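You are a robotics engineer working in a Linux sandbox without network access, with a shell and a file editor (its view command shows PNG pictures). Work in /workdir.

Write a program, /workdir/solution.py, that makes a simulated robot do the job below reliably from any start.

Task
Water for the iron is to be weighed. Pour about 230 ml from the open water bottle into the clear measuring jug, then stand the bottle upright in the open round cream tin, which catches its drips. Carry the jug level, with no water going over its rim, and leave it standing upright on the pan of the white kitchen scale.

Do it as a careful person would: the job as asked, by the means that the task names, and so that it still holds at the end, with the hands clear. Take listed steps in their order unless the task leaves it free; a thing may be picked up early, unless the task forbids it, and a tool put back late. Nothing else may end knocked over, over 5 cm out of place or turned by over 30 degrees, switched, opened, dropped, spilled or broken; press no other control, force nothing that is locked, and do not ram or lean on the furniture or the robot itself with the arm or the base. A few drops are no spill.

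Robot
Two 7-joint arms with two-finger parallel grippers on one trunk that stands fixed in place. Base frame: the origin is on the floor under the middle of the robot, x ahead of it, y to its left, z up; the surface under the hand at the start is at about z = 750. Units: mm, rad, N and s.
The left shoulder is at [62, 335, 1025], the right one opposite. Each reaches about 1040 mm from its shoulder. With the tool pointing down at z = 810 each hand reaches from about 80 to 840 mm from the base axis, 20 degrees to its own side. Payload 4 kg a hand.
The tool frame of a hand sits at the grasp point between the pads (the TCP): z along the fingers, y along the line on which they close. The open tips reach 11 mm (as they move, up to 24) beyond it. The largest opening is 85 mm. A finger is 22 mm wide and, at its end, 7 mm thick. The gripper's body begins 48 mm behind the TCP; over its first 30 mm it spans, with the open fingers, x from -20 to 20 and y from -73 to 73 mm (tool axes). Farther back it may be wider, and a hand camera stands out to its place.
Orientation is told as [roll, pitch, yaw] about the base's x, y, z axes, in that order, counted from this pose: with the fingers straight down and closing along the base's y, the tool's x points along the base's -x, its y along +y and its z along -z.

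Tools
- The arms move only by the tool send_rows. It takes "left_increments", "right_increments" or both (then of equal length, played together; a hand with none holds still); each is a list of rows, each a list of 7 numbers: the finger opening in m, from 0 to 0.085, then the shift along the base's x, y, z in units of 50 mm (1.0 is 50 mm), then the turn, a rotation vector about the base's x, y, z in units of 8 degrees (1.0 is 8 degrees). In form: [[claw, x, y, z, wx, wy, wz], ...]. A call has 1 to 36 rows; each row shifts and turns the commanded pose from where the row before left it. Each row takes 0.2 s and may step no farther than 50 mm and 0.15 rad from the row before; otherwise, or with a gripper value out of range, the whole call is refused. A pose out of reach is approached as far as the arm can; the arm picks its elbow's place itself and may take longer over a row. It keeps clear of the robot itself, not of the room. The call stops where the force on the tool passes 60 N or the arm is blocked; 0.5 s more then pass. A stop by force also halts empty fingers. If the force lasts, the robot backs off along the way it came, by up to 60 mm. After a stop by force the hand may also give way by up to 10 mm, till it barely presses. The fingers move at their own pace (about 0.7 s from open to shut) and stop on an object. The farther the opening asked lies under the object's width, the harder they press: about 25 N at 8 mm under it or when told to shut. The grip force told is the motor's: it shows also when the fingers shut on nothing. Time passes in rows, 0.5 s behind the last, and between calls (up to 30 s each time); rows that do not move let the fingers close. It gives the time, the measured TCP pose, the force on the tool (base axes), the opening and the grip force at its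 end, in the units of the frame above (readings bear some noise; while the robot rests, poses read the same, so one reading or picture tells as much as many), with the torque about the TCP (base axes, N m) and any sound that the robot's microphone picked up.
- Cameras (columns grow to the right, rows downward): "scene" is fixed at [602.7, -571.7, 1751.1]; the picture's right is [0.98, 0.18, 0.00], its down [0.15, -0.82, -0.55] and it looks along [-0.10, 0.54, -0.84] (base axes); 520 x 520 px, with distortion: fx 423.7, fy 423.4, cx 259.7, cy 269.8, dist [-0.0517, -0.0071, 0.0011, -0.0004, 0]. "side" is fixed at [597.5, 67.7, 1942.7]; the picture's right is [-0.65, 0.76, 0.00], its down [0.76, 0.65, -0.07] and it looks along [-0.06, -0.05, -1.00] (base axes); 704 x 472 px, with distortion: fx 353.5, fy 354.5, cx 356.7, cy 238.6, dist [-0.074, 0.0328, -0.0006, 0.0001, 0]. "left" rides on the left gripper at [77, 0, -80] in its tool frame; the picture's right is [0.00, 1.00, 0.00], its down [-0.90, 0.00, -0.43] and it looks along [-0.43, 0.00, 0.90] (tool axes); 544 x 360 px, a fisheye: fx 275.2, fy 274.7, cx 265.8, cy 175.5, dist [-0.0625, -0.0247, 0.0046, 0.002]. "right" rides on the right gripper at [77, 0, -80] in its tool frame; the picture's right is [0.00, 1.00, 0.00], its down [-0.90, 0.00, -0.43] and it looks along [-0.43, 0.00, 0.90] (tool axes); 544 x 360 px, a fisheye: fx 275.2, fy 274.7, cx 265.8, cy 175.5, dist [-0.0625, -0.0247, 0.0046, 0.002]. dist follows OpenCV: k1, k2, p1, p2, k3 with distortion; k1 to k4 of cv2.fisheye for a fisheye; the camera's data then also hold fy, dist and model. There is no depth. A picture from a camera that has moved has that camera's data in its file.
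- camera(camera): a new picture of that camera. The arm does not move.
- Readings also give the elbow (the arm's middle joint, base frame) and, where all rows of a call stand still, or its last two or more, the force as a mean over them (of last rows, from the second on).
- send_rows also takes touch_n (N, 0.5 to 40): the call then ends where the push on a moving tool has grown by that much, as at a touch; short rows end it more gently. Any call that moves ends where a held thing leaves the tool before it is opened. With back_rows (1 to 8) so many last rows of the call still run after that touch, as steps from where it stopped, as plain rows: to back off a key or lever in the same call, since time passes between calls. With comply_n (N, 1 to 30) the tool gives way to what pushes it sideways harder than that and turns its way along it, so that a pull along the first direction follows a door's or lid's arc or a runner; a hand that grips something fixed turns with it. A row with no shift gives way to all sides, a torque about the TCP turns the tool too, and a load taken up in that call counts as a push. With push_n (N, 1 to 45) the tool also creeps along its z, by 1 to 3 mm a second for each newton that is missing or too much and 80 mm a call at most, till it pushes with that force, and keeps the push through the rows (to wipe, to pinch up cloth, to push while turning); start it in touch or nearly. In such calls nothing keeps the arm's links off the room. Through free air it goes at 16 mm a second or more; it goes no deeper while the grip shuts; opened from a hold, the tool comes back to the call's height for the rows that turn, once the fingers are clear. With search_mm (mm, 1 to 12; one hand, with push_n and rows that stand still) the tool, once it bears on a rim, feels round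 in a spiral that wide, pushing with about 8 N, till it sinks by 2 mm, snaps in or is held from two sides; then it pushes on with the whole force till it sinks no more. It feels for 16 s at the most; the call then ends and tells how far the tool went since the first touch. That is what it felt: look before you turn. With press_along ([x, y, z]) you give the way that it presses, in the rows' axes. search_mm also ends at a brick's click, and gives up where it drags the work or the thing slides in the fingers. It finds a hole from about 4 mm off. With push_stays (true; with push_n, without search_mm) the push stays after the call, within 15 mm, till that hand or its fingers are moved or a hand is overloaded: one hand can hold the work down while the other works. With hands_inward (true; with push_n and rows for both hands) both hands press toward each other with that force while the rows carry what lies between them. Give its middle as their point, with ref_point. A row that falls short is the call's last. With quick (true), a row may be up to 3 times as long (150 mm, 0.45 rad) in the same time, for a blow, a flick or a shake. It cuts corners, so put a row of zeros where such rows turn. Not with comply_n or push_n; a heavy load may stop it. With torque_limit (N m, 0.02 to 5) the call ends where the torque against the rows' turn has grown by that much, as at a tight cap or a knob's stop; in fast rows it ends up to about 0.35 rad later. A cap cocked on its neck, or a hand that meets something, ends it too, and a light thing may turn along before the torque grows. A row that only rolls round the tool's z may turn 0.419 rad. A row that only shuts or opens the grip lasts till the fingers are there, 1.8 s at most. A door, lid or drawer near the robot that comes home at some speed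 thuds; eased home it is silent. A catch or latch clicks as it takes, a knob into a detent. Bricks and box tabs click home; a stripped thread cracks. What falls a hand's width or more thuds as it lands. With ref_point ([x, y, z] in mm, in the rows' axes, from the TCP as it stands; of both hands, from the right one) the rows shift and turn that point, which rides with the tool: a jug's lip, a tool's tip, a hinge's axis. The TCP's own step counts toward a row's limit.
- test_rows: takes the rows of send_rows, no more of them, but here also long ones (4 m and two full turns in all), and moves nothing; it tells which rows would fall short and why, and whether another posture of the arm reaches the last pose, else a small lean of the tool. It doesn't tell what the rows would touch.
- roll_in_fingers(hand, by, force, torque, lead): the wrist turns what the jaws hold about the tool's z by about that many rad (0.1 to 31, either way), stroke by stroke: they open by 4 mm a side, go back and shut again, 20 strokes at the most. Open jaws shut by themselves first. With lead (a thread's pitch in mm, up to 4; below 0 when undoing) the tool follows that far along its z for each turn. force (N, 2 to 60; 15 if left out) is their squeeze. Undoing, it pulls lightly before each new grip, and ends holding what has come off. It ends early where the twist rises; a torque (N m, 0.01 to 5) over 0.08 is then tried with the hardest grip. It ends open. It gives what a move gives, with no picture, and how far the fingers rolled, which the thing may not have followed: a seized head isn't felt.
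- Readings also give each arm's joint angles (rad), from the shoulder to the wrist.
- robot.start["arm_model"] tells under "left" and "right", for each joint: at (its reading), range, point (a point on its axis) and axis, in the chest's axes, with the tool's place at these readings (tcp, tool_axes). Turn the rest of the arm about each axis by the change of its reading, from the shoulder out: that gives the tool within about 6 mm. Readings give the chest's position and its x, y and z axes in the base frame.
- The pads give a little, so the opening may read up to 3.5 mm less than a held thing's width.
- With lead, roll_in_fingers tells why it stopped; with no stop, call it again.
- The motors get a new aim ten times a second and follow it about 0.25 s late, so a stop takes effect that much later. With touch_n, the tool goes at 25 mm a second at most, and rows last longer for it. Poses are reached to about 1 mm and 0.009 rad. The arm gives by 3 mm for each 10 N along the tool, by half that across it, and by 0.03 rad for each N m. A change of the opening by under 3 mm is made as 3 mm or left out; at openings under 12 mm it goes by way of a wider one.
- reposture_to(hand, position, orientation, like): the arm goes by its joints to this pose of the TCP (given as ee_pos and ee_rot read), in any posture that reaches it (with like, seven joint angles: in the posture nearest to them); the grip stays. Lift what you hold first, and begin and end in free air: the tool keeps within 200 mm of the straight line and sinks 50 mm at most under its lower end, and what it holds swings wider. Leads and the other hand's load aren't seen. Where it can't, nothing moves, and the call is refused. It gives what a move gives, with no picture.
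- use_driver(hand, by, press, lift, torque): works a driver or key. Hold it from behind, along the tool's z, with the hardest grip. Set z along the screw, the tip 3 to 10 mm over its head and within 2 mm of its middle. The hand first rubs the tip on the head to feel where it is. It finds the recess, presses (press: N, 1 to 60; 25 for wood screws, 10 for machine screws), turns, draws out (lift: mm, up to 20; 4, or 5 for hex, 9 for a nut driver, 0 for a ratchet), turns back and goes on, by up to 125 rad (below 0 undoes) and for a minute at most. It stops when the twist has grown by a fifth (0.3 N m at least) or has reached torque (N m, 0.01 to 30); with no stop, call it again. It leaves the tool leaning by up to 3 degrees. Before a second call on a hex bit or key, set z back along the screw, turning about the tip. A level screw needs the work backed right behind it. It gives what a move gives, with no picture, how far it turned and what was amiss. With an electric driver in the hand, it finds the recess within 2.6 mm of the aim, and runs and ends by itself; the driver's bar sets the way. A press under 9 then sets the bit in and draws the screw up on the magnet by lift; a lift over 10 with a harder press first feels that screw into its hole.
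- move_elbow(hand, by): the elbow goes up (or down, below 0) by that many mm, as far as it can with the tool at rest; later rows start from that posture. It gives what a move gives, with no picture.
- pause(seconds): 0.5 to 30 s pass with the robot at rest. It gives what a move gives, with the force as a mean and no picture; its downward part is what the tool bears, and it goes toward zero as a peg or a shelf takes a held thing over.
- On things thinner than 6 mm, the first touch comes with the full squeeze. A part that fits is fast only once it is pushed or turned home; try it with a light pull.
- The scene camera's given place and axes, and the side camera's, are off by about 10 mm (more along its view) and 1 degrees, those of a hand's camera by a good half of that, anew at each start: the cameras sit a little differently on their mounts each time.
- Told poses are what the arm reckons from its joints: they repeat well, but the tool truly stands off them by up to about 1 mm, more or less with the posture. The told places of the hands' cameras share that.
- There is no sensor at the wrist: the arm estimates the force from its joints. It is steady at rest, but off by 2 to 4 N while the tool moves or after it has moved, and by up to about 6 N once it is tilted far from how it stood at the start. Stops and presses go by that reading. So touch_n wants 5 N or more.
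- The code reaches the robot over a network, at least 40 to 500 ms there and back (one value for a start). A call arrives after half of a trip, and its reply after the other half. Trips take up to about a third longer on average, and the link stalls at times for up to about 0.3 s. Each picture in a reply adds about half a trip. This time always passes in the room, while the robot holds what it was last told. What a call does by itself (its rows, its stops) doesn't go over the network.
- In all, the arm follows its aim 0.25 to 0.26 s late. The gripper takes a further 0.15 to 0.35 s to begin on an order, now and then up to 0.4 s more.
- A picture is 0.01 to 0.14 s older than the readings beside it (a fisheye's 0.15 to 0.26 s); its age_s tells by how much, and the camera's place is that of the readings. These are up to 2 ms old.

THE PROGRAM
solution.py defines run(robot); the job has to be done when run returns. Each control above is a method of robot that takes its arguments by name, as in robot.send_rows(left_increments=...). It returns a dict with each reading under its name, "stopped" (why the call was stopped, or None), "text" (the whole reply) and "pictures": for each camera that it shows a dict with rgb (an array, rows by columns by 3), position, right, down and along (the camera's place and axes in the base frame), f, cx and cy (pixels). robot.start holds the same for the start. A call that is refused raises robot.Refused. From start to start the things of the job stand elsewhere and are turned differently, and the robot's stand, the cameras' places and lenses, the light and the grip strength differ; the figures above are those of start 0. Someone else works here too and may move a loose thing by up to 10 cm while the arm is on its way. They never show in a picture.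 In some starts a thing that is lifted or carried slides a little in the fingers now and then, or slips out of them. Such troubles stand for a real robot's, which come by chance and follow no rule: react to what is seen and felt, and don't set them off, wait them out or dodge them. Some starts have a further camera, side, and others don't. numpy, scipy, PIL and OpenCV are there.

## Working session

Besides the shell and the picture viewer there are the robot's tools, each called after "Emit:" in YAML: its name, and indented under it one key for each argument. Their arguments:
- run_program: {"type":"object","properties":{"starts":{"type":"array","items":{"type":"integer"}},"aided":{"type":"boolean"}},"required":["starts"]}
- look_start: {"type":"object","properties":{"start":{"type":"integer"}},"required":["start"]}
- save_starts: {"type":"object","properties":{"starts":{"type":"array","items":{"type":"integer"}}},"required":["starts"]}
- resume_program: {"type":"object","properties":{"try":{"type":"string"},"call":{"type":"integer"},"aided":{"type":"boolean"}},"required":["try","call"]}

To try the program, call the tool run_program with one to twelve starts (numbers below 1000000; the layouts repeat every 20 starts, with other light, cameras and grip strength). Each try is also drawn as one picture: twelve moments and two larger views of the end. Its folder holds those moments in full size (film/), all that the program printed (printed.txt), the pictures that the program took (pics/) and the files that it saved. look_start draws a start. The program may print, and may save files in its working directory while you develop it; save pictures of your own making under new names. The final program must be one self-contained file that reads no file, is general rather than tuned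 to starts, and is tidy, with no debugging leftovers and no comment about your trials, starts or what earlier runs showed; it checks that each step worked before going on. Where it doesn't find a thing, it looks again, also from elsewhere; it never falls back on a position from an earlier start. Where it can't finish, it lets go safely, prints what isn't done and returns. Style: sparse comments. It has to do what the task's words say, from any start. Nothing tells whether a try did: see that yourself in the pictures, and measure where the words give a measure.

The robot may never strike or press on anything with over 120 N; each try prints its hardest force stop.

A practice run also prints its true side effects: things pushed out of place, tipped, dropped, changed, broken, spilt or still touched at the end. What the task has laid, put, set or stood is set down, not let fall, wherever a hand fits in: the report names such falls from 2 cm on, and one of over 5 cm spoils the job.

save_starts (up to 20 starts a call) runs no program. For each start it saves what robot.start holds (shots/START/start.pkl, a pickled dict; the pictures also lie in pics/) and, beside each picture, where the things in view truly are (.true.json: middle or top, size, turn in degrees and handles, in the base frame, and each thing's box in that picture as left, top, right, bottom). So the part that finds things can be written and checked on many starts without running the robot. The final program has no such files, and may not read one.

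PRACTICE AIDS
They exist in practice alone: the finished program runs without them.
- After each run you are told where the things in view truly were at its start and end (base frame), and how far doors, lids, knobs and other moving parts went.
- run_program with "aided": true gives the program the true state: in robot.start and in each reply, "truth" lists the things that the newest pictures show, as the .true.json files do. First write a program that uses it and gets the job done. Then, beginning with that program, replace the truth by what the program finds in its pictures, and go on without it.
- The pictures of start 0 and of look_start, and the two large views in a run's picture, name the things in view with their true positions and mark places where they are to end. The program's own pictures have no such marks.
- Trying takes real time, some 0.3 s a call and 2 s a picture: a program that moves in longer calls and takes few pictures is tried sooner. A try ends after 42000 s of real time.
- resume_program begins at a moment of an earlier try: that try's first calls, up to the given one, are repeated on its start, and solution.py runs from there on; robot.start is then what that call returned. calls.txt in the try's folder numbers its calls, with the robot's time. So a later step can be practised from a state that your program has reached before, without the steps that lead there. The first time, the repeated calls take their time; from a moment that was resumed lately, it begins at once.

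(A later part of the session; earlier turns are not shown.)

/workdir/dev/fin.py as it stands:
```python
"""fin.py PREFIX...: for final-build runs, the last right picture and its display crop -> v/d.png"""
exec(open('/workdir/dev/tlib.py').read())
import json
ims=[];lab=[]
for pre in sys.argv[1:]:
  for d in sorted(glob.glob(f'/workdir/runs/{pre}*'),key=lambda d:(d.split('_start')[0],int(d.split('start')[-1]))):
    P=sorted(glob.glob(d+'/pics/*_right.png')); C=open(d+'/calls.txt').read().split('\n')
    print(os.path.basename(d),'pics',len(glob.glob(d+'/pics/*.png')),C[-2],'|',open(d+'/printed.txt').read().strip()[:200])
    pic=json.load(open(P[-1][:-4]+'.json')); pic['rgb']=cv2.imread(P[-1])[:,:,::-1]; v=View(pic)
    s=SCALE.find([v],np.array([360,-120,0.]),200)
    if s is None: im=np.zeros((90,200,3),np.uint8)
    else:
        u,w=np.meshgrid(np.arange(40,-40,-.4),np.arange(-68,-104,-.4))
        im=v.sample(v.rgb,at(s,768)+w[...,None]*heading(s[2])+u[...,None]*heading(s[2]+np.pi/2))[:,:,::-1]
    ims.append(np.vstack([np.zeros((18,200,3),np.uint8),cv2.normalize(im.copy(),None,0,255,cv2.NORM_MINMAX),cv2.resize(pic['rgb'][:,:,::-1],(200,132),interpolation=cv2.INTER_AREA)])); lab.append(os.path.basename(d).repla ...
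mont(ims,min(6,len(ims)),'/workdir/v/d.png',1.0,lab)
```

Emit:
run_program:
  starts: [120,141,162,183,204]

```text
start 120: the program ran to its end; ended at 207 s after 105 calls; force stops 0; side effects: none; picture: runs/023_start120/film.png
truly, at the start (base frame, mm): water bottle middle [627.0, 121.0, 856.0], turned -45.0 degrees; measuring jug middle [437.0, 125.0, 822.0], turned 94.0 degrees; button tin top [920.0, 148.0, 754.0], turned 33.0 degrees; kitchen scale pan top [378.0, -170.0, 768.0], turned -90.0 degrees; kitchen scale middle [360.0, -170.0, 759.0], turned -90.0 degrees; kitchen scale tare button middle [274.0, -225.0, 769.0], slid to -0.0 (shut 0.0, open 2.0)
truly, at the end (base frame, mm): water bottle middle [912.0, 149.0, 860.0], turned 33.0 degrees; measuring jug middle [376.0, -156.0, 840.0], turned 90.0 degrees; button tin top [920.0, 148.0, 754.0], turned 33.0 degrees; kitchen scale pan top [378.0, -170.0, 768.0], turned -90.0 degrees; kitchen scale tare button middle [274.0, -225.0, 769.0], slid to -0.0 (shut 0.0, open 2.0); kitchen scale middle [360.0, -170.0, 759.0], turned -90.0 degrees
truly, parts that move: kitchen scale tare button slides from 0 (shut) to 2 (open) mm: -0 at the start, -0 to -0 on the way, -0 at the end; iron filler flap turns from 0 (shut) to 100 (open) degrees: -0 at the start, -0 to -0 on the way, -0 at the end
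Done, with about 227 ml in the jug.

start 141: the program ran to its end; ended at 194 s after 105 calls; force stops 0; side effects: none; picture: runs/023_start141/film.png
truly, at the start (base frame, mm): water bottle middle [439.0, 43.0, 856.0], turned 2.0 degrees; measuring jug middle [273.0, 175.0, 822.0], turned 102.0 degrees; button tin top [818.0, 129.0, 754.0], turned 180.0 degrees; kitchen scale pan top [328.0, -170.0, 768.0], turned -90.0 degrees; kitchen scale middle [310.0, -170.0, 759.0], turned -90.0 degrees; kitchen scale tare button middle [224.0, -225.0, 769.0], slid to -0.0 (shut 0.0, open 2.0)
truly, at the end (base frame, mm): water bottle middle [803.0, 136.0, 860.0], turned 86.0 degrees; measuring jug middle [325.0, -156.0, 840.0], turned 103.0 degrees; button tin top [818.0, 129.0, 754.0], turned 180.0 degrees; kitchen scale pan top [328.0, -170.0, 768.0], turned -90.0 degrees; kitchen scale middle [310.0, -170.0, 759.0], turned -90.0 degrees; kitchen scale tare button middle [224.0, -225.0, 769.0], slid to -0.0 (shut 0.0, open 2.0); top dotted square middle [566.0, -143.0, 755.0], its own corners [[428.0, -56.0, 754.0], [460.0, -257.0, 755.0], [700.0, -232.0, 755.0], [679.0, -25.0, 753.0]], 100% lying open; dotted square middle [565.0, -137.0, 753.0], its own corners [[444.0, -35.0, 752.0], [463.0, -263.0, 754.0], [700.0, -238.0, 753.0], [653.0, -14.0, 752.0]], 100% lying open; dotted square middle [567.0, -145.0, 754.0], its own corners [[430.0, -57.0, 753.0], [460.0, -261.0, 754.0], [701.0, -237.0, 754.0], [678.0, -26.0, 752.0]], 100% lying open; dotted square middle [565.0, -138.0, 752.0], its own corners [[444.0, -34.0, 751.0], [467.0, -269.0, 752.0], [703.0, -238.0, 752.0], [648.0, -11.0, 751.0]], 100% lying open; dotted square middle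 [567.0, -147.0, 753.0], its own corners [[429.0, -55.0, 751.0], [460.0, -267.0, 753.0], [702.0, -241.0, 753.0], [678.0, -25.0, 751.0]], 100% lying open; dotted square middle [566.0, -148.0, 752.0], its own corners [[429.0, -57.0, 751.0], [458.0, -271.0, 752.0], [698.0, -240.0, 751.0], [677.0, -26.0, 751.0]], 100% lying open; dotted square middle [565.0, -134.0, 751.0], its own corners [[443.0, -30.0, 750.0], [466.0, -265.0, 751.0], [702.0, -233.0, 751.0], [651.0, -8.0, 750.0]], 100% lying open; dotted square middle [566.0, -147.0, 750.0], its own corners [[431.0, -54.0, 750.0], [456.0, -269.0, 750.0], [701.0, -242.0, 750.0], [676.0, -24.0, 750.0]], 100% lying open; lid middle [620.0, 200.0, 756.0], turned -90.0 degrees
truly, parts that move: kitchen scale tare button slides from 0 (shut) to 2 (open) mm: -0 at the start, -0 to -0 on the way, -0 at the end; iron steam knob turns from 0 (shut) to 90 (open) degrees: 0 at the start, 0 to 0 on the way, 0 at the end; iron filler flap turns from 0 (shut) to 100 (open) degrees: -0 at the start, -0 to -0 on the way, -0 at the end; iron spray button slides from 0 (shut) to 5 (open) mm: -0 at the start, -0 to -0 on the way, -0 at the end
Done, with about 224 ml in the jug.

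start 162: the program ran to its end; ended at 213 s after 115 calls; force stops 0; side effects: none; picture: runs/023_start162/film.png
truly, at the start (base frame, mm): water bottle middle [577.0, 72.0, 856.0], turned 1.0 degrees; measuring jug middle [391.0, 78.0, 822.0], turned 175.0 degrees; button tin top [873.0, 121.0, 754.0], turned -175.0 degrees; kitchen scale pan top [328.0, -220.0, 768.0], turned -90.0 degrees; kitchen scale middle [310.0, -220.0, 759.0], turned -90.0 degrees; top dotted square middle [566.0, -193.0, 755.0], its own corners [[428.0, -106.0, 754.0], [460.0, -307.0, 755.0], [700.0, -282.0, 755.0], [679.0, -75.0, 753.0]], 100% lying open; dotted square middle [565.0, -187.0, 753.0], its own corners [[444.0, -85.0, 752.0], [463.0, -313.0, 754.0], [700.0, -288.0, 753.0], [653.0, -64.0, 752.0]], 100% lying open; dotted square middle [567.0, -195.0, 754.0], its own corners [[430.0, -107.0, 753.0], [460.0, -311.0, 754.0], [701.0, -287.0, 754.0], [678.0, -76.0, 752.0]], 100% lying open; dotted square middle [565.0, -188.0, 752.0], its own corners [[444.0, -84.0, 751.0], [467.0, -319.0, 752.0], [703.0, -288.0, 752.0], [648.0, -61.0, 751.0]], 100% lying open; dotted square middle [567.0, -197.0, 753.0], its own corners [[429.0, -105.0, 751.0], [460.0, -317.0, 753.0], [702.0, -291.0, 753.0], [678.0, -75.0, 751.0]], 100% lying open; dotted square middle [565.0, -184.0, 751.0], its own corners [[443.0, -80.0, 750.0], [466.0, -315.0, 751.0], [702.0, -283.0, 751.0], [651.0, -58.0, 750.0]], 100% lying open; dotted square middle [566.0, -198.0, 752.0], its own corners [[429.0, -107.0, 751.0], [458.0, -321.0, 752.0], [698.0, -290.0, 751.0], [677.0, -76.0, 751.0]], 100% lying open; kitchen scale tare button middle [224.0, -275.0, 769.0], slid to -0.0 (shut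 0.0, open 2.0)
truly, at the end (base frame, mm): water bottle middle [861.0, 127.0, 860.0], turned 71.0 degrees; measuring jug middle [311.0, -217.0, 840.0], turned 168.0 degrees; button tin top [873.0, 121.0, 754.0], turned -175.0 degrees; kitchen scale pan top [328.0, -220.0, 768.0], turned -90.0 degrees; kitchen scale tare button middle [224.0, -275.0, 769.0], slid to -0.0 (shut 0.0, open 2.0); kitchen scale middle [310.0, -220.0, 759.0], turned -90.0 degrees; top dotted square middle [566.0, -193.0, 755.0], its own corners [[428.0, -106.0, 754.0], [460.0, -307.0, 755.0], [700.0, -282.0, 755.0], [679.0, -75.0, 753.0]], 100% lying open; dotted square middle [567.0, -195.0, 754.0], its own corners [[430.0, -107.0, 753.0], [460.0, -311.0, 754.0], [701.0, -287.0, 754.0], [678.0, -76.0, 752.0]], 100% lying open; dotted square middle [566.0, -198.0, 752.0], its own corners [[429.0, -107.0, 751.0], [458.0, -321.0, 752.0], [698.0, -290.0, 751.0], [677.0, -76.0, 751.0]], 100% lying open; dotted square middle [565.0, -187.0, 753.0], its own corners [[444.0, -85.0, 752.0], [463.0, -313.0, 754.0], [700.0, -288.0, 753.0], [653.0, -64.0, 752.0]], 100% lying open; dotted square middle [567.0, -197.0, 753.0], its own corners [[429.0, -105.0, 751.0], [460.0, -317.0, 753.0], [702.0, -291.0, 753.0], [678.0, -75.0, 751.0]], 100% lying open; dotted square middle [565.0, -188.0, 752.0], its own corners [[444.0, -84.0, 751.0], [467.0, -319.0, 752.0], [703.0, -288.0, 752.0], [648.0, -61.0, 751.0]], 100% lying open; dotted square middle [565.0, -184.0, 751.0], its own corners [[443.0, -80.0, 750.0], [466.0, -315.0, 751.0], [702.0, -283.0, 751.0], [651.0, -58.0, 750.0]], 100% lying open
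truly, parts that move: kitchen scale tare button slides from 0 (shut) to 2 (open) mm: -0 at the start, -0 to -0 on the way, -0 at the end; iron steam knob turns from 0 (shut) to 90 (open) degrees: 0 at the start, 0 to 0 on the way, 0 at the end; iron filler flap turns from 0 (shut) to 100 (open) degrees: -0 at the start, -0 to -0 on the way, -0 at the end
Done, with about 233 ml in the jug.

start 183: the program ran to its end; ended at 210 s after 105 calls; force stops 0; side effects: none; picture: runs/023_start183/film.png
truly, at the start (base frame, mm): water bottle middle [539.0, -14.0, 856.0], turned -106.0 degrees; measuring jug middle [310.0, 108.0, 822.0], turned 106.0 degrees; button tin top [926.0, 88.0, 754.0], turned -58.0 degrees; kitchen scale pan top [328.0, -220.0, 768.0], turned -90.0 degrees; kitchen scale middle [310.0, -220.0, 759.0], turned -90.0 degrees; kitchen scale tare button middle [224.0, -275.0, 769.0], slid to -0.0 (shut 0.0, open 2.0)
truly, at the end (base frame, mm): water bottle middle [915.0, 91.0, 860.0], turned -33.0 degrees; measuring jug middle [323.0, -209.0, 840.0], turned 106.0 degrees; button tin top [926.0, 88.0, 754.0], turned -58.0 degrees; kitchen scale pan top [328.0, -220.0, 768.0], turned -90.0 degrees; kitchen scale tare button middle [224.0, -275.0, 769.0], slid to -0.0 (shut 0.0, open 2.0); kitchen scale middle [310.0, -220.0, 759.0], turned -90.0 degrees
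truly, parts that move: kitchen scale tare button slides from 0 (shut) to 2 (open) mm: -0 at the start, -0 to -0 on the way, -0 at the end; iron steam knob turns from 0 (shut) to 90 (open) degrees: 0 at the start, 0 to 0 on the way, 0 at the end; iron filler flap turns from 0 (shut) to 100 (open) degrees: -0 at the start, -0 to -0 on the way, -0 at the end; iron spray button slides from 0 (shut) to 5 (open) mm: -0 at the start, -0 to -0 on the way, -0 at the end
Done, with about 227 ml in the jug.

start 204: the program ran to its end; ended at 205 s after 105 calls; force stops 0; side effects: none; picture: runs/023_start204/film.png
truly, at the start (base frame, mm): water bottle middle [502.0, 124.0, 856.0], turned -170.0 degrees; measuring jug middle [306.0, 129.0, 822.0], turned 158.0 degrees; button tin top [912.0, 82.0, 754.0], turned -28.0 degrees; kitchen scale pan top [328.0, -220.0, 768.0], turned -90.0 degrees; top dotted square middle [566.0, -193.0, 755.0], its own corners [[428.0, -106.0, 754.0], [460.0, -307.0, 755.0], [700.0, -282.0, 755.0], [679.0, -75.0, 753.0]], 100% lying open; dotted square middle [565.0, -187.0, 753.0], its own corners [[444.0, -85.0, 752.0], [463.0, -313.0, 754.0], [700.0, -288.0, 753.0], [653.0, -64.0, 752.0]], 100% lying open; dotted square middle [567.0, -195.0, 754.0], its own corners [[430.0, -107.0, 753.0], [460.0, -311.0, 754.0], [701.0, -287.0, 754.0], [678.0, -76.0, 752.0]], 100% lying open; dotted square middle [565.0, -188.0, 752.0], its own corners [[444.0, -84.0, 751.0], [467.0, -319.0, 752.0], [703.0, -288.0, 752.0], [648.0, -61.0, 751.0]], 100% lying open; dotted square middle [565.0, -184.0, 751.0], its own corners [[443.0, -80.0, 750.0], [466.0, -315.0, 751.0], [702.0, -283.0, 751.0], [651.0, -58.0, 750.0]],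 100% lying open; dotted square middle [567.0, -197.0, 753.0], its own corners [[429.0, -105.0, 751.0], [460.0, -317.0, 753.0], [702.0, -291.0, 753.0], [678.0, -75.0, 751.0]], 100% lying open; dotted square middle [566.0, -198.0, 752.0], its own corners [[429.0, -107.0, 751.0], [458.0, -321.0, 752.0], [698.0, -290.0, 751.0], [677.0, -76.0, 751.0]], 100% lying open; kitchen scale middle [310.0, -220.0, 759.0], turned -90.0 degrees; dotted square middle [566.0, -197.0, 750.0], its own corners [[431.0, -104.0, 750.0], [456.0, -319.0, 750.0], [701.0, -292.0, 750.0], [676.0, -74.0, 750.0]], 100% lying open; kitchen scale tare button middle [224.0, -275.0, 769.0], slid to -0.0 (shut 0.0, open 2.0)
truly, at the end (base frame, mm): water bottle middle [903.0, 88.0, 860.0], turned -98.0 degrees; measuring jug middle [315.0, -212.0, 840.0], turned 157.0 degrees; button tin top [912.0, 82.0, 754.0], turned -28.0 degrees; kitchen scale pan top [328.0, -220.0, 768.0], turned -90.0 degrees; kitchen scale tare button middle [224.0, -275.0, 769.0], slid to -0.0 (shut 0.0, open 2.0); kitchen scale middle [310.0, -220.0, 759.0], turned -90.0 degrees; top dotted square middle [566.0, -193.0, 755.0], its own corners [[428.0, -106.0, 754.0], [460.0, -307.0, 755.0], [700.0, -282.0, 755.0], [679.0, -75.0, 753.0]], 100% lying open; dotted square middle [567.0, -195.0, 754.0], its own corners [[430.0, -107.0, 753.0], [460.0, -311.0, 754.0], [701.0, -287.0, 754.0], [678.0, -76.0, 752.0]], 100% lying open; dotted square middle [566.0, -198.0, 752.0], its own corners [[429.0, -107.0, 751.0], [458.0, -321.0, 752.0], [698.0, -290.0, 751.0], [677.0, -76.0, 751.0]], 100% lying open; dotted square middle [565.0, -187.0, 753.0], its own corners [[444.0, -85.0, 752.0], [463.0, -313.0, 754.0], [700.0, -288.0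, 753.0], [653.0, -64.0, 752.0]], 100% lying open
truly, parts that move: kitchen scale tare button slides from 0 (shut) to 2 (open) mm: -0 at the start, -0 to -0 on the way, -0 at the end; iron steam knob turns from 0 (shut) to 90 (open) degrees: 0 at the start, 0 to 0 on the way, 0 at the end; iron filler flap turns from 0 (shut) to 100 (open) degrees: -0 at the start, -0 to -0 on the way, -0 at the end; iron spray button slides from 0 (shut) to 5 (open) mm: -0 at the start, -0 to -0 on the way, -0 at the end
Done, with about 226 ml in the jug.
```

```bash
cd /workdir/dev; python3 fin.py 023
```

```text
023_start120 pics 42 105 206.4 s send_rows | Done, with about 227 ml in the jug.
023_start141 pics 42 105 193.5 s send_rows | Done, with about 224 ml in the jug.
023_start162 pics 47 115 212.8 s send_rows | Done, with about 233 ml in the jug.
023_start183 pics 42 105 209.7 s send_rows | Done, with about 227 ml in the jug.
023_start204 pics 42 105 205.0 s send_rows | Done, with about 226 ml in the jug.
```

View /workdir/v/d.png

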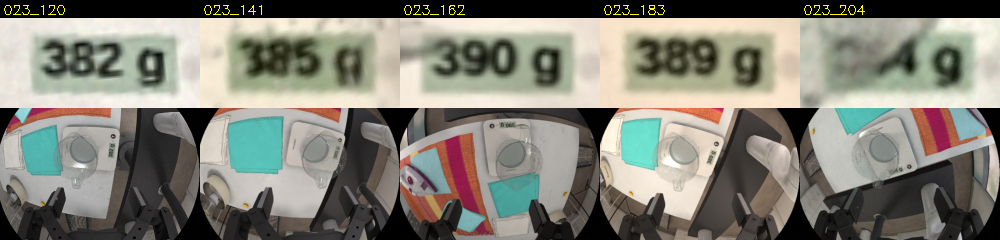

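View /workdir/runs/023_start162/film.png

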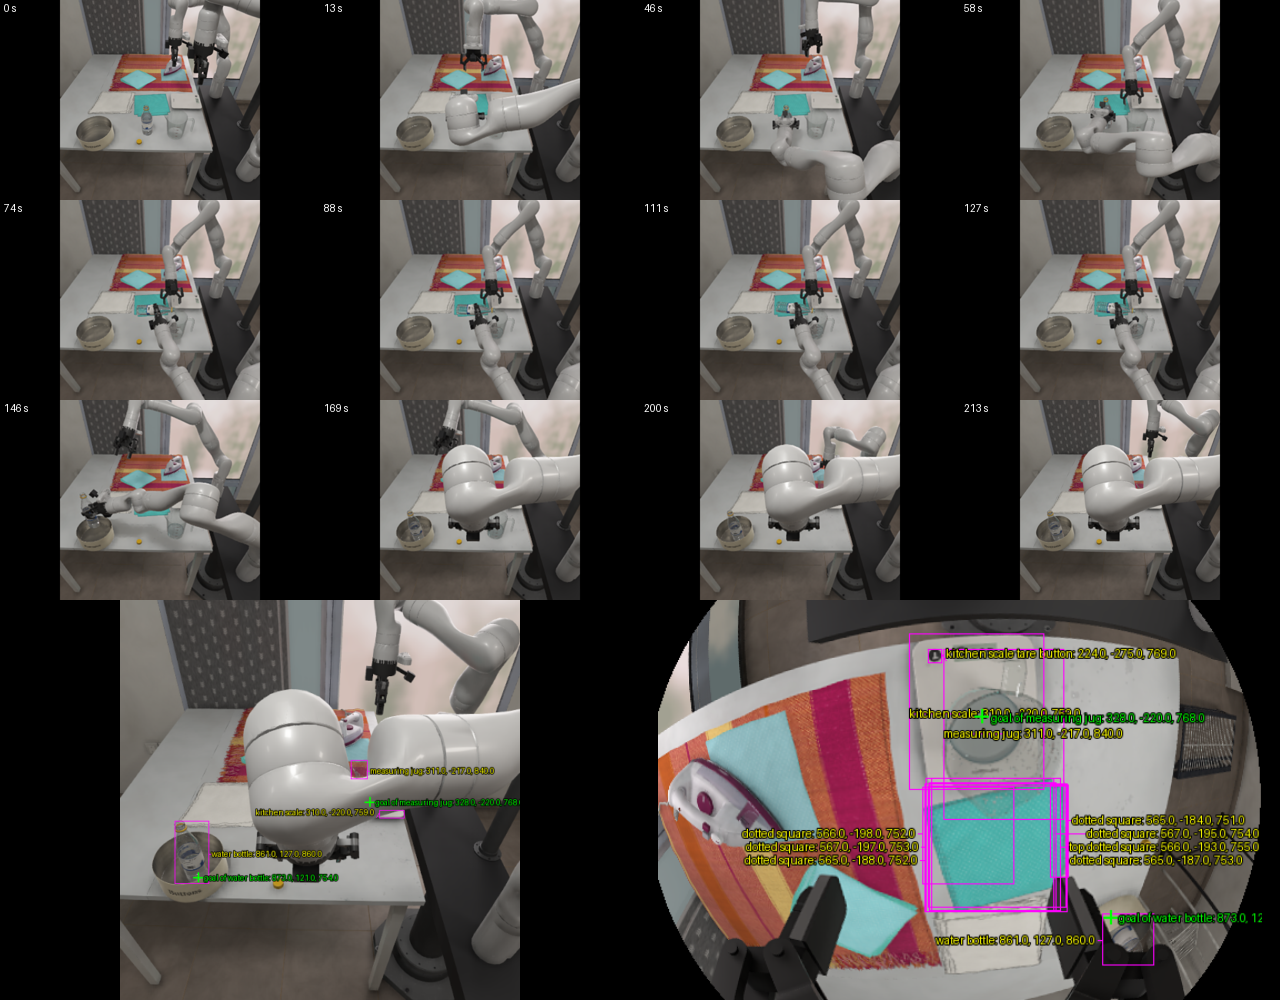

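```bash
cd /workdir/dev; ls ../runs/023_start204/film; python3 - <<'E'
import cv2,glob,numpy as np
d='/workdir/runs/023_start204'
a=cv2.imread(sorted(glob.glob(d+'/pics/*_right.png'))[-1]); b=cv2.imread(d+'/film.png')
A=cv2.resize(a[110:230,170:330],None,fx=5,fy=5,interpolation=cv2.INTER_CUBIC)
B=cv2.resize(b[600:1000,660:1260],None,fx=1.5,fy=1.5,interpolation=cv2.INTER_CUBIC)
cv2.imwrite('/workdir/v/a.png',np.hstack([A,B]))
E
```

```text
00_0s.png
01_10s.png
02_23s.png
03_56s.png
04_66s.png
05_83s.png
06_100s.png
07_115s.png
08_137s.png
09_165s.png
10_187s.png
11_205s.png
```

View /workdir/v/a.png

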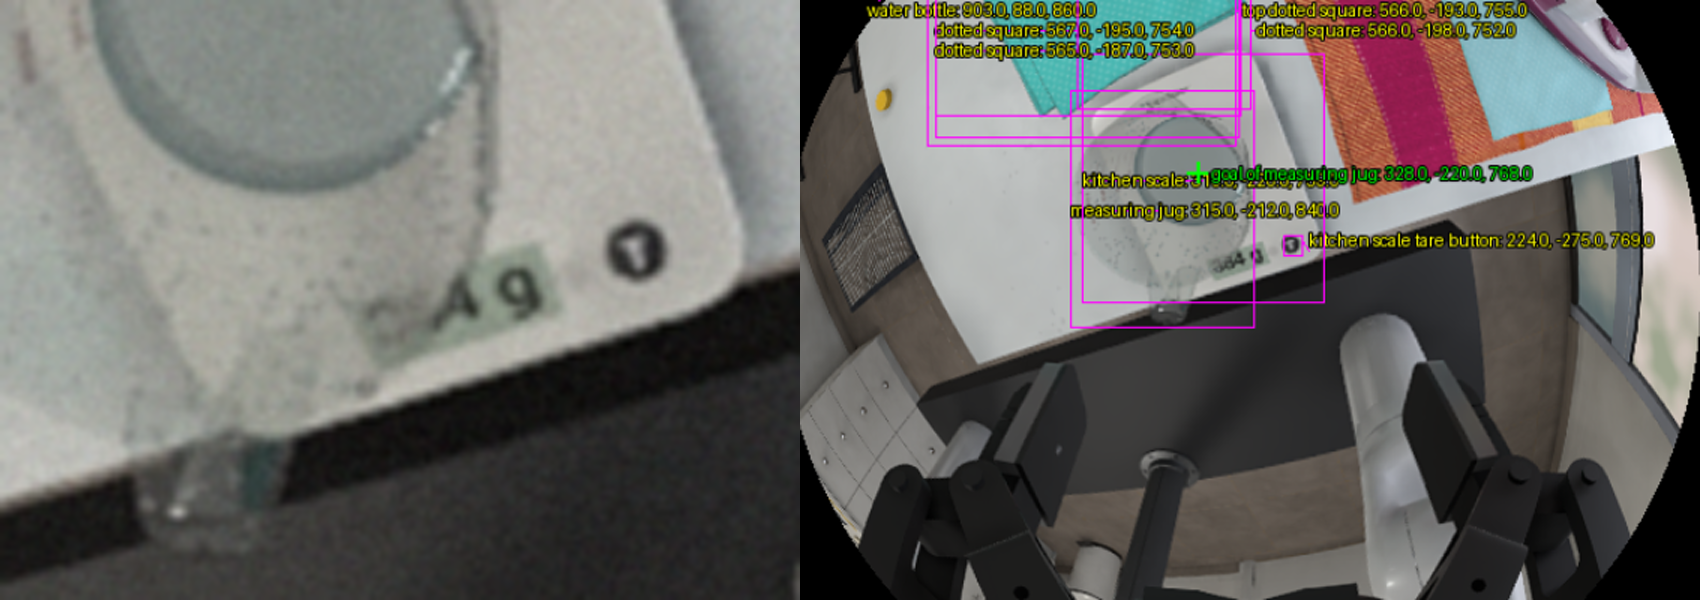

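Emit:
run_program:
  starts: [225,246,267,288,309,333,356]

```text
start 225: the program ran to its end; ended at 241 s after 134 calls; force stops 0; side effects: none; picture: runs/024_start225/film.png
truly, at the start (base frame, mm): water bottle middle [751.0, 213.0, 856.0], turned 107.0 degrees; measuring jug middle [312.0, 199.0, 822.0], turned 6.0 degrees; button tin top [970.0, 159.0, 754.0], turned 102.0 degrees; kitchen scale pan top [328.0, -120.0, 768.0], turned -90.0 degrees; top dotted square middle [566.0, -93.0, 755.0], its own corners [[428.0, -6.0, 754.0], [460.0, -207.0, 755.0], [700.0, -182.0, 755.0], [679.0, 25.0, 753.0]], 100% lying open; dotted square middle [565.0, -87.0, 753.0], its own corners [[444.0, 15.0, 752.0], [463.0, -213.0, 754.0], [700.0, -188.0, 753.0], [653.0, 36.0, 752.0]], 100% lying open; dotted square middle [567.0, -95.0, 754.0], its own corners [[430.0, -7.0, 753.0], [460.0, -211.0, 754.0], [701.0, -187.0, 754.0], [678.0, 24.0, 752.0]], 100% lying open; dotted square middle [565.0, -88.0, 752.0], its own corners [[444.0, 16.0, 751.0], [467.0, -219.0, 752.0], [703.0, -188.0, 752.0], [648.0, 39.0, 751.0]], 100% lying open; dotted square middle [567.0, -97.0, 753.0], its own corners [[429.0, -5.0, 751.0], [460.0, -217.0, 753.0], [702.0, -191.0, 753.0], [678.0, 25.0, 751.0]], 100% lying open; dotted square middle [566.0, -98.0, 752.0], its own corners [[429.0, -7.0, 751.0], [458.0, -221.0, 752.0], [698.0, -190.0, 751.0], [677.0, 24.0, 751.0]], 100% lying open; dotted square middle [565.0, -84.0, 751.0], its own corners [[443.0, 20.0, 750.0], [466.0, -215.0, 751.0], [702.0, -183.0, 751.0], [651.0, 42.0, 750.0]], 100% lying open; dotted square middle [566.0, -97.0, 750.0], its own corners [[431.0, -4.0, 750.0], [456.0, -219.0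, 750.0], [701.0, -192.0, 750.0], [676.0, 26.0, 750.0]], 100% lying open; kitchen scale middle [310.0, -120.0, 759.0], turned -90.0 degrees; kitchen scale tare button middle [224.0, -175.0, 769.0], slid to -0.0 (shut 0.0, open 2.0)
truly, at the end (base frame, mm): water bottle middle [952.0, 162.0, 860.0], turned -177.0 degrees; measuring jug middle [338.0, -118.0, 840.0], turned 10.0 degrees; button tin top [970.0, 159.0, 754.0], turned 102.0 degrees; kitchen scale pan top [328.0, -120.0, 768.0], turned -90.0 degrees; kitchen scale middle [310.0, -120.0, 759.0], turned -90.0 degrees; kitchen scale tare button middle [224.0, -175.0, 769.0], slid to -0.0 (shut 0.0, open 2.0); lid middle [620.0, 250.0, 756.0], turned -90.0 degrees; top dotted square middle [566.0, -93.0, 755.0], its own corners [[428.0, -6.0, 754.0], [460.0, -207.0, 755.0], [700.0, -182.0, 755.0], [679.0, 25.0, 753.0]], 100% lying open; dotted square middle [567.0, -95.0, 754.0], its own corners [[430.0, -7.0, 753.0], [460.0, -211.0, 754.0], [701.0, -187.0, 754.0], [678.0, 24.0, 752.0]], 100% lying open; dotted square middle [566.0, -98.0, 752.0], its own corners [[429.0, -7.0, 751.0], [458.0, -221.0, 752.0], [698.0, -190.0, 751.0], [677.0, 24.0, 751.0]], 100% lying open; dotted square middle [565.0, -87.0, 753.0], its own corners [[444.0, 15.0, 752.0], [463.0, -213.0, 754.0], [700.0, -188.0, 753.0], [653.0, 36.0, 752.0]], 100% lying open; dotted square middle [567.0, -97.0, 753.0], its own corners [[429.0, -5.0, 751.0], [460.0, -217.0, 753.0], [702.0, -191.0, 753.0], [678.0, 25.0, 751.0]], 100% lying open; dotted square middle [565.0, -88.0, 752.0], its own corners [[444.0, 16.0, 751.0], [467.0, -219.0, 752.0], [703.0, -188.0, 752.0], [648.0, 39.0, 751.0]], 100% lying open; dotted square middle [566.0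, -97.0, 750.0], its own corners [[431.0, -4.0, 750.0], [456.0, -219.0, 750.0], [701.0, -192.0, 750.0], [676.0, 26.0, 750.0]], 100% lying open; dotted square middle [565.0, -84.0, 751.0], its own corners [[443.0, 20.0, 750.0], [466.0, -215.0, 751.0], [702.0, -183.0, 751.0], [651.0, 42.0, 750.0]], 100% lying open
truly, parts that move: kitchen scale tare button slides from 0 (shut) to 2 (open) mm: -0 at the start, -0 to -0 on the way, -0 at the end; iron filler flap turns from 0 (shut) to 100 (open) degrees: -0 at the start, -0 to -0 on the way, -0 at the end; iron steam knob turns from 0 (shut) to 90 (open) degrees: 0 at the start, 0 to 0 on the way, 0 at the end; iron spray button slides from 0 (shut) to 5 (open) mm: -0 at the start, -0 to -0 on the way, -0 at the end
Done, with about 226 ml in the jug.

start 246: the program ran to its end; ended at 213 s after 106 calls; force stops 0; side effects: none; picture: runs/024_start246/film.png
truly, at the start (base frame, mm): water bottle middle [597.0, 62.0, 856.0], turned -8.0 degrees; measuring jug middle [339.0, 167.0, 822.0], turned 19.0 degrees; button tin top [969.0, 133.0, 754.0], turned -52.0 degrees; kitchen scale pan top [378.0, -170.0, 768.0], turned -90.0 degrees; kitchen scale middle [360.0, -170.0, 759.0], turned -90.0 degrees; top dotted square middle [616.0, -143.0, 755.0], its own corners [[478.0, -56.0, 754.0], [510.0, -257.0, 755.0], [750.0, -232.0, 755.0], [729.0, -25.0, 753.0]], 100% lying open; dotted square middle [615.0, -137.0, 753.0], its own corners [[494.0, -35.0, 752.0], [513.0, -263.0, 754.0], [750.0, -238.0, 753.0], [703.0, -14.0, 752.0]], 100% lying open; dotted square middle [617.0, -145.0, 754.0], its own corners [[480.0, -57.0, 753.0], [510.0, -261.0, 754.0], [751.0, -237.0, 754.0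], [728.0, -26.0, 752.0]], 100% lying open; dotted square middle [615.0, -138.0, 752.0], its own corners [[494.0, -34.0, 751.0], [517.0, -269.0, 752.0], [753.0, -238.0, 752.0], [698.0, -11.0, 751.0]], 100% lying open; dotted square middle [615.0, -134.0, 751.0], its own corners [[493.0, -30.0, 750.0], [516.0, -265.0, 751.0], [752.0, -233.0, 751.0], [701.0, -8.0, 750.0]], 100% lying open; dotted square middle [617.0, -147.0, 753.0], its own corners [[479.0, -55.0, 751.0], [510.0, -267.0, 753.0], [752.0, -241.0, 753.0], [728.0, -25.0, 751.0]], 100% lying open; dotted square middle [616.0, -148.0, 752.0], its own corners [[479.0, -57.0, 751.0], [508.0, -271.0, 752.0], [748.0, -240.0, 751.0], [727.0, -26.0, 751.0]], 100% lying open; dotted square middle [616.0, -147.0, 750.0], its own corners [[481.0, -54.0, 750.0], [506.0, -269.0, 750.0], [751.0, -242.0, 750.0], [726.0, -24.0, 750.0]], 100% lying open; kitchen scale tare button middle [274.0, -225.0, 769.0], slid to -0.0 (shut 0.0, open 2.0)
truly, at the end (base frame, mm): water bottle middle [963.0, 134.0, 860.0], turned 65.0 degrees; measuring jug middle [391.0, -166.0, 840.0], turned 21.0 degrees; button tin top [969.0, 133.0, 754.0], turned -52.0 degrees; kitchen scale pan top [378.0, -170.0, 768.0], turned -90.0 degrees; kitchen scale middle [360.0, -170.0, 759.0], turned -90.0 degrees; kitchen scale tare button middle [274.0, -225.0, 769.0], slid to -0.0 (shut 0.0, open 2.0); top dotted square middle [616.0, -143.0, 755.0], its own corners [[478.0, -56.0, 754.0], [510.0, -257.0, 755.0], [750.0, -232.0, 755.0], [729.0, -25.0, 753.0]], 100% lying open; dotted square middle [617.0, -145.0, 754.0], its own corners [[480.0, -57.0, 753.0], [510.0, -261.0, 754.0], [751.0, -237.0, 754.0], [728.0, -26.0, 752.0]], 100% lying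 open; dotted square middle [616.0, -148.0, 752.0], its own corners [[479.0, -57.0, 751.0], [508.0, -271.0, 752.0], [748.0, -240.0, 751.0], [727.0, -26.0, 751.0]], 100% lying open; dotted square middle [615.0, -137.0, 753.0], its own corners [[494.0, -35.0, 752.0], [513.0, -263.0, 754.0], [750.0, -238.0, 753.0], [703.0, -14.0, 752.0]], 100% lying open; dotted square middle [617.0, -147.0, 753.0], its own corners [[479.0, -55.0, 751.0], [510.0, -267.0, 753.0], [752.0, -241.0, 753.0], [728.0, -25.0, 751.0]], 100% lying open; dotted square middle [615.0, -138.0, 752.0], its own corners [[494.0, -34.0, 751.0], [517.0, -269.0, 752.0], [753.0, -238.0, 752.0], [698.0, -11.0, 751.0]], 100% lying open; dotted square middle [616.0, -147.0, 750.0], its own corners [[481.0, -54.0, 750.0], [506.0, -269.0, 750.0], [751.0, -242.0, 750.0], [726.0, -24.0, 750.0]], 100% lying open; dotted square middle [615.0, -134.0, 751.0], its own corners [[493.0, -30.0, 750.0], [516.0, -265.0, 751.0], [752.0, -233.0, 751.0], [701.0, -8.0, 750.0]], 100% lying open; iron filler flap middle [486.0, -579.0, 840.0], turned to -0.0 degrees (shut 0.0, open 100.0); iron steam knob middle [464.0, -610.0, 867.0], turned to 0.0 degrees (shut 0.0, open 90.0)
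truly, parts that move: kitchen scale tare button slides from 0 (shut) to 2 (open) mm: -0 at the start, -0 to -0 on the way, -0 at the end; iron filler flap turns from 0 (shut) to 100 (open) degrees: -0 at the start, -0 to -0 on the way, -0 at the end; iron steam knob turns from 0 (shut) to 90 (open) degrees: 0 at the start, 0 to 0 on the way, 0 at the end
Done, with about 228 ml in the jug.

start 267: the program ran to its end; ended at 194 s after 107 calls; force stops 0; side effects: none; picture: runs/024_start267/film.png
truly, at the start (base frame, mm): water bottle middle [549.0, 146.0, 856.0], turned 65.0 degrees; measuring jug middle [341.0, 67.0, 822.0], turned -83.0 degrees; button tin top [961.0, 106.0, 754.0], turned -1.0 degrees; kitchen scale pan top [328.0, -220.0, 768.0], turned -90.0 degrees; kitchen scale middle [310.0, -220.0, 759.0], turned -90.0 degrees
truly, at the end (base frame, mm): water bottle middle [955.0, 109.0, 860.0], turned 142.0 degrees; measuring jug middle [328.0, -235.0, 840.0], turned -84.0 degrees; button tin top [961.0, 106.0, 754.0], turned -1.0 degrees; kitchen scale pan top [328.0, -220.0, 768.0], turned -90.0 degrees; kitchen scale tare button middle [224.0, -275.0, 769.0], slid to -0.0 (shut 0.0, open 2.0); kitchen scale middle [310.0, -220.0, 759.0], turned -90.0 degrees
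truly, parts that move: kitchen scale tare button slides from 0 (shut) to 2 (open) mm: -0 at the start, -0 to -0 on the way, -0 at the end; iron steam knob turns from 0 (shut) to 90 (open) degrees: 0 at the start, 0 to 0 on the way, 0 at the end; iron filler flap turns from 0 (shut) to 100 (open) degrees: -0 at the start, -0 to -0 on the way, -0 at the end
Done, with about 226 ml in the jug.

start 288: the program ran to its end; ended at 209 s after 106 calls; force stops 0; side effects: none; picture: runs/024_start288/film.png
truly, at the start (base frame, mm): water bottle middle [644.0, 55.0, 856.0], turned 30.0 degrees; measuring jug middle [374.0, 54.0, 822.0], turned -168.0 degrees; button tin top [878.0, 134.0, 754.0], turned 122.0 degrees; kitchen scale pan top [378.0, -170.0, 768.0], turned -90.0 degrees; kitchen scale middle [360.0, -170.0, 759.0], turned -90.0 degrees; kitchen scale tare button middle [274.0, -225.0, 769.0], slid to -0.0 (shut 0.0, open 2.0)
truly, at the end (base frame, mm): water bottle middle [870.0, 137.0, 860.0], turned 99.0 degrees; measuring jug middle [361.0, -171.0, 840.0], turned -179.0 degrees; button tin top [878.0, 134.0, 754.0], turned 122.0 degrees; kitchen scale pan top [378.0, -170.0, 768.0], turned -90.0 degrees; kitchen scale middle [360.0, -170.0, 759.0], turned -90.0 degrees; kitchen scale tare button middle [274.0, -225.0, 769.0], slid to -0.0 (shut 0.0, open 2.0); top dotted square middle [616.0, -142.0, 755.0], its own corners [[478.0, -56.0, 754.0], [510.0, -257.0, 755.0], [750.0, -232.0, 755.0], [729.0, -25.0, 753.0]], 100% lying open; dotted square middle [617.0, -145.0, 754.0], its own corners [[480.0, -57.0, 753.0], [510.0, -261.0, 754.0], [751.0, -237.0, 754.0], [728.0, -26.0, 752.0]], 100% lying open; dotted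 square middle [616.0, -148.0, 752.0], its own corners [[479.0, -57.0, 751.0], [508.0, -271.0, 752.0], [748.0, -240.0, 751.0], [727.0, -26.0, 751.0]], 100% lying open; dotted square middle [615.0, -137.0, 753.0], its own corners [[494.0, -35.0, 752.0], [513.0, -263.0, 754.0], [750.0, -238.0, 753.0], [703.0, -14.0, 752.0]], 100% lying open; dotted square middle [617.0, -147.0, 753.0], its own corners [[479.0, -55.0, 751.0], [510.0, -267.0, 753.0], [752.0, -240.0, 753.0], [728.0, -25.0, 751.0]], 100% lying open; dotted square middle [615.0, -138.0, 752.0], its own corners [[494.0, -34.0, 751.0], [517.0, -268.0, 752.0], [753.0, -238.0, 752.0], [698.0, -11.0, 751.0]], 100% lying open; dotted square middle [616.0, -147.0, 750.0], its own corners [[481.0, -54.0, 750.0], [507.0, -269.0, 750.0], [751.0, -241.0, 750.0], [726.0, -24.0, 750.0]], 100% lying open; dotted square middle [615.0, -134.0, 751.0], its own corners [[493.0, -30.0, 750.0], [516.0, -265.0, 751.0], [752.0, -233.0, 751.0], [701.0, -8.0, 750.0]], 100% lying open
truly, parts that move: kitchen scale tare button slides from 0 (shut) to 2 (open) mm: -0 at the start, -0 to -0 on the way, -0 at the end; iron filler flap turns from 0 (shut) to 100 (open) degrees: -0 at the start, -0 to -0 on the way, -0 at the end; iron steam knob turns from 0 (shut) to 90 (open) degrees: 0 at the start, 0 to 0 on the way, 0 at the end
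Done, with about 227 ml in the jug.

start 309: the program ran to its end; ended at 139 s after 109 calls; force stops 0; side effects: none; picture: runs/024_start309/film.png
truly, at the start (base frame, mm): water bottle middle [516.0, 217.0, 856.0], turned -24.0 degrees; measuring jug middle [283.0, 102.0, 822.0], turned 21.0 degrees; button tin top [971.0, 132.0, 754.0], turned 151.0 degrees; kitchen scale pan top [328.0, -170.0, 768.0], turned -90.0 degrees; kitchen scale middle [310.0, -170.0, 759.0], turned -90.0 degrees
truly, at the end (base frame, mm): water bottle middle [515.0, 219.0, 857.0], turned -70.0 degrees; measuring jug middle [283.0, 102.0, 822.0], turned 21.0 degrees; button tin top [971.0, 132.0, 754.0], turned 151.0 degrees; kitchen scale pan top [328.0, -170.0, 768.0], turned -90.0 degrees; lid middle [620.0, 200.0, 756.0], turned -90.0 degrees; kitchen scale middle [310.0, -170.0, 759.0], turned -90.0 degrees; top dotted square middle [566.0, -143.0, 755.0], its own corners [[428.0, -56.0, 754.0], [460.0, -257.0, 755.0], [700.0, -232.0, 755.0], [679.0, -25.0, 753.0]], 100% lying open; dotted square middle [567.0, -145.0, 754.0], its own corners [[430.0, -57.0, 753.0], [460.0, -261.0, 754.0], [701.0, -237.0, 754.0], [678.0, -26.0, 752.0]], 100% lying open; dotted square middle [567.0, -147.0, 753.0], its own corners [[429.0, -55.0, 751.0], [460.0, -267.0, 753.0], [702.0, -241.0, 753.0], [678.0, -25.0, 751.0]], 100% lying open; dotted square middle [565.0, -137.0, 753.0], its own corners [[444.0, -35.0, 752.0], [463.0, -263.0, 754.0], [700.0, -238.0, 753.0], [653.0, -14.0, 752.0]], 100% lying open; dotted square middle [566.0, -148.0, 752.0], its own corners [[429.0, -57.0, 751.0], [458.0, -271.0, 752.0], [698.0, -240.0, 751.0], [677.0, -26.0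, 751.0]], 100% lying open; dotted square middle [565.0, -138.0, 752.0], its own corners [[444.0, -34.0, 751.0], [467.0, -269.0, 752.0], [703.0, -238.0, 752.0], [648.0, -11.0, 751.0]], 100% lying open; dotted square middle [566.0, -147.0, 750.0], its own corners [[431.0, -54.0, 750.0], [456.0, -269.0, 750.0], [701.0, -242.0, 750.0], [676.0, -24.0, 750.0]], 100% lying open; dotted square middle [565.0, -134.0, 751.0], its own corners [[443.0, -30.0, 750.0], [466.0, -265.0, 751.0], [702.0, -233.0, 751.0], [651.0, -8.0, 750.0]], 100% lying open; kitchen scale tare button middle [224.0, -225.0, 769.0], slid to -0.0 (shut 0.0, open 2.0)
truly, parts that move: kitchen scale tare button slides from 0 (shut) to 2 (open) mm: -0 at the start, -0 to -0 on the way, -0 at the end
While letting go: the left hand stopped short (out of reach).
Stopped: there is no room to watch the jug. Not done: pouring the water; standing the bottle in the tin; putting the jug on the scale.

start 333: the program ran to its end; ended at 187 s after 106 calls; force stops 0; side effects: none; picture: runs/024_start333/film.png
truly, at the start (base frame, mm): water bottle middle [586.0, 62.0, 856.0], turned -13.0 degrees; measuring jug middle [450.0, 98.0, 822.0], turned -75.0 degrees; button tin top [940.0, 118.0, 754.0], turned -85.0 degrees; kitchen scale pan top [378.0, -170.0, 768.0], turned -90.0 degrees; kitchen scale middle [360.0, -170.0, 759.0], turned -90.0 degrees; kitchen scale tare button middle [274.0, -225.0, 769.0], slid to -0.0 (shut 0.0, open 2.0)
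truly, at the end (base frame, mm): water bottle middle [930.0, 122.0, 860.0], turned 89.0 degrees; measuring jug middle [379.0, -186.0, 840.0], turned -79.0 degrees; button tin top [940.0, 118.0, 754.0], turned -85.0 degrees; kitchen scale pan top [378.0, -170.0, 768.0], turned -90.0 degrees; kitchen scale tare button middle [274.0, -225.0, 769.0], slid to -0.0 (shut 0.0, open 2.0); kitchen scale middle [360.0, -170.0, 759.0], turned -90.0 degrees
truly, parts that move: kitchen scale tare button slides from 0 (shut) to 2 (open) mm: -0 at the start, -0 to -0 on the way, -0 at the end; iron filler flap turns from 0 (shut) to 100 (open) degrees: -0 at the start, -0 to -0 on the way, -0 at the end
Done, with about 235 ml in the jug.

start 356: the program ran to its end; ended at 195 s after 109 calls; force stops 0; side effects: none; picture: runs/024_start356/film.png
truly, at the start (base frame, mm): water bottle middle [538.0, 184.0, 856.0], turned -62.0 degrees; measuring jug middle [367.0, 156.0, 822.0], turned 179.0 degrees; button tin top [981.0, 209.0, 754.0], turned 174.0 degrees; kitchen scale pan top [428.0, -120.0, 768.0], turned -90.0 degrees; kitchen scale middle [410.0, -120.0, 759.0], turned -90.0 degrees; kitchen scale tare button middle [324.0, -175.0, 769.0], slid to -0.0 (shut 0.0, open 2.0); top dotted square middle [666.0, -93.0, 755.0], its own corners [[528.0, -6.0, 754.0], [560.0, -207.0, 755.0], [800.0, -182.0, 755.0], [779.0, 25.0, 753.0]], 100% lying open; dotted square middle [665.0, -87.0, 753.0], its own corners [[544.0, 15.0, 752.0], [563.0, -213.0, 754.0], [800.0, -188.0, 753.0], [753.0, 36.0, 752.0]], 100% lying open; dotted square middle [667.0, -95.0, 754.0], its own corners [[530.0, -7.0, 753.0], [560.0, -211.0, 754.0], [801.0,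 -187.0, 754.0], [778.0, 24.0, 752.0]], 100% lying open; dotted square middle [665.0, -88.0, 752.0], its own corners [[544.0, 16.0, 751.0], [567.0, -219.0, 752.0], [803.0, -188.0, 752.0], [748.0, 39.0, 751.0]], 100% lying open; dotted square middle [666.0, -98.0, 752.0], its own corners [[529.0, -7.0, 751.0], [558.0, -221.0, 752.0], [798.0, -190.0, 751.0], [777.0, 24.0, 751.0]], 100% lying open; dotted square middle [667.0, -97.0, 753.0], its own corners [[529.0, -5.0, 751.0], [560.0, -217.0, 753.0], [802.0, -191.0, 753.0], [778.0, 25.0, 751.0]], 100% lying open; dotted square middle [665.0, -84.0, 751.0], its own corners [[543.0, 20.0, 750.0], [566.0, -215.0, 751.0], [802.0, -183.0, 751.0], [751.0, 42.0, 750.0]], 100% lying open; dotted square middle [666.0, -97.0, 750.0], its own corners [[531.0, -4.0, 750.0], [556.0, -219.0, 750.0], [801.0, -192.0, 750.0], [776.0, 26.0, 750.0]], 100% lying open
truly, at the end (base frame, mm): water bottle middle [954.0, 214.0, 860.0], turned 8.0 degrees; measuring jug middle [415.0, -119.0, 840.0], turned 175.0 degrees; button tin top [981.0, 209.0, 754.0], turned 174.0 degrees; kitchen scale pan top [428.0, -120.0, 768.0], turned -90.0 degrees; kitchen scale middle [410.0, -120.0, 759.0], turned -90.0 degrees; kitchen scale tare button middle [324.0, -175.0, 769.0], slid to -0.0 (shut 0.0, open 2.0); top dotted square middle [666.0, -93.0, 755.0], its own corners [[528.0, -6.0, 754.0], [560.0, -207.0, 755.0], [800.0, -182.0, 755.0], [779.0, 25.0, 753.0]], 100% lying open; dotted square middle [667.0, -95.0, 754.0], its own corners [[530.0, -7.0, 753.0], [560.0, -211.0, 754.0], [801.0, -187.0, 754.0], [778.0, 24.0, 752.0]], 100% lying open; dotted square middle [666.0, -98.0, 752.0], its own corners [[529.0, -7.0, 751.0], [558.0,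 -221.0, 752.0], [798.0, -190.0, 751.0], [777.0, 24.0, 751.0]], 100% lying open; dotted square middle [665.0, -87.0, 753.0], its own corners [[544.0, 15.0, 752.0], [563.0, -213.0, 754.0], [800.0, -188.0, 753.0], [753.0, 36.0, 752.0]], 100% lying open; dotted square middle [667.0, -97.0, 753.0], its own corners [[529.0, -5.0, 751.0], [560.0, -217.0, 753.0], [802.0, -191.0, 753.0], [778.0, 25.0, 751.0]], 100% lying open; dotted square middle [665.0, -88.0, 752.0], its own corners [[544.0, 16.0, 751.0], [567.0, -219.0, 752.0], [803.0, -188.0, 752.0], [748.0, 39.0, 751.0]], 100% lying open; dotted square middle [666.0, -97.0, 750.0], its own corners [[531.0, -4.0, 750.0], [556.0, -219.0, 750.0], [801.0, -192.0, 750.0], [776.0, 26.0, 750.0]], 100% lying open; dotted square middle [665.0, -84.0, 751.0], its own corners [[543.0, 20.0, 750.0], [566.0, -215.0, 751.0], [802.0, -183.0, 751.0], [751.0, 42.0, 750.0]], 100% lying open; iron filler flap middle [536.0, -529.0, 840.0], turned to -0.0 degrees (shut 0.0, open 100.0)
truly, parts that move: kitchen scale tare button slides from 0 (shut) to 2 (open) mm: -0 at the start, -0 to -0 on the way, -0 at the end; iron filler flap turns from 0 (shut) to 100 (open) degrees: -0 at the start, -0 to -0 on the way, -0 at the end; iron steam knob turns from 0 (shut) to 90 (open) degrees: 0 at the start, 0 to 0 on the way, 0 at the end; iron spray button slides from 0 (shut) to 5 (open) mm: -0 at the start, -0 to -0 on the way, -0 at the end
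Done, with about 236 ml in the jug.
```

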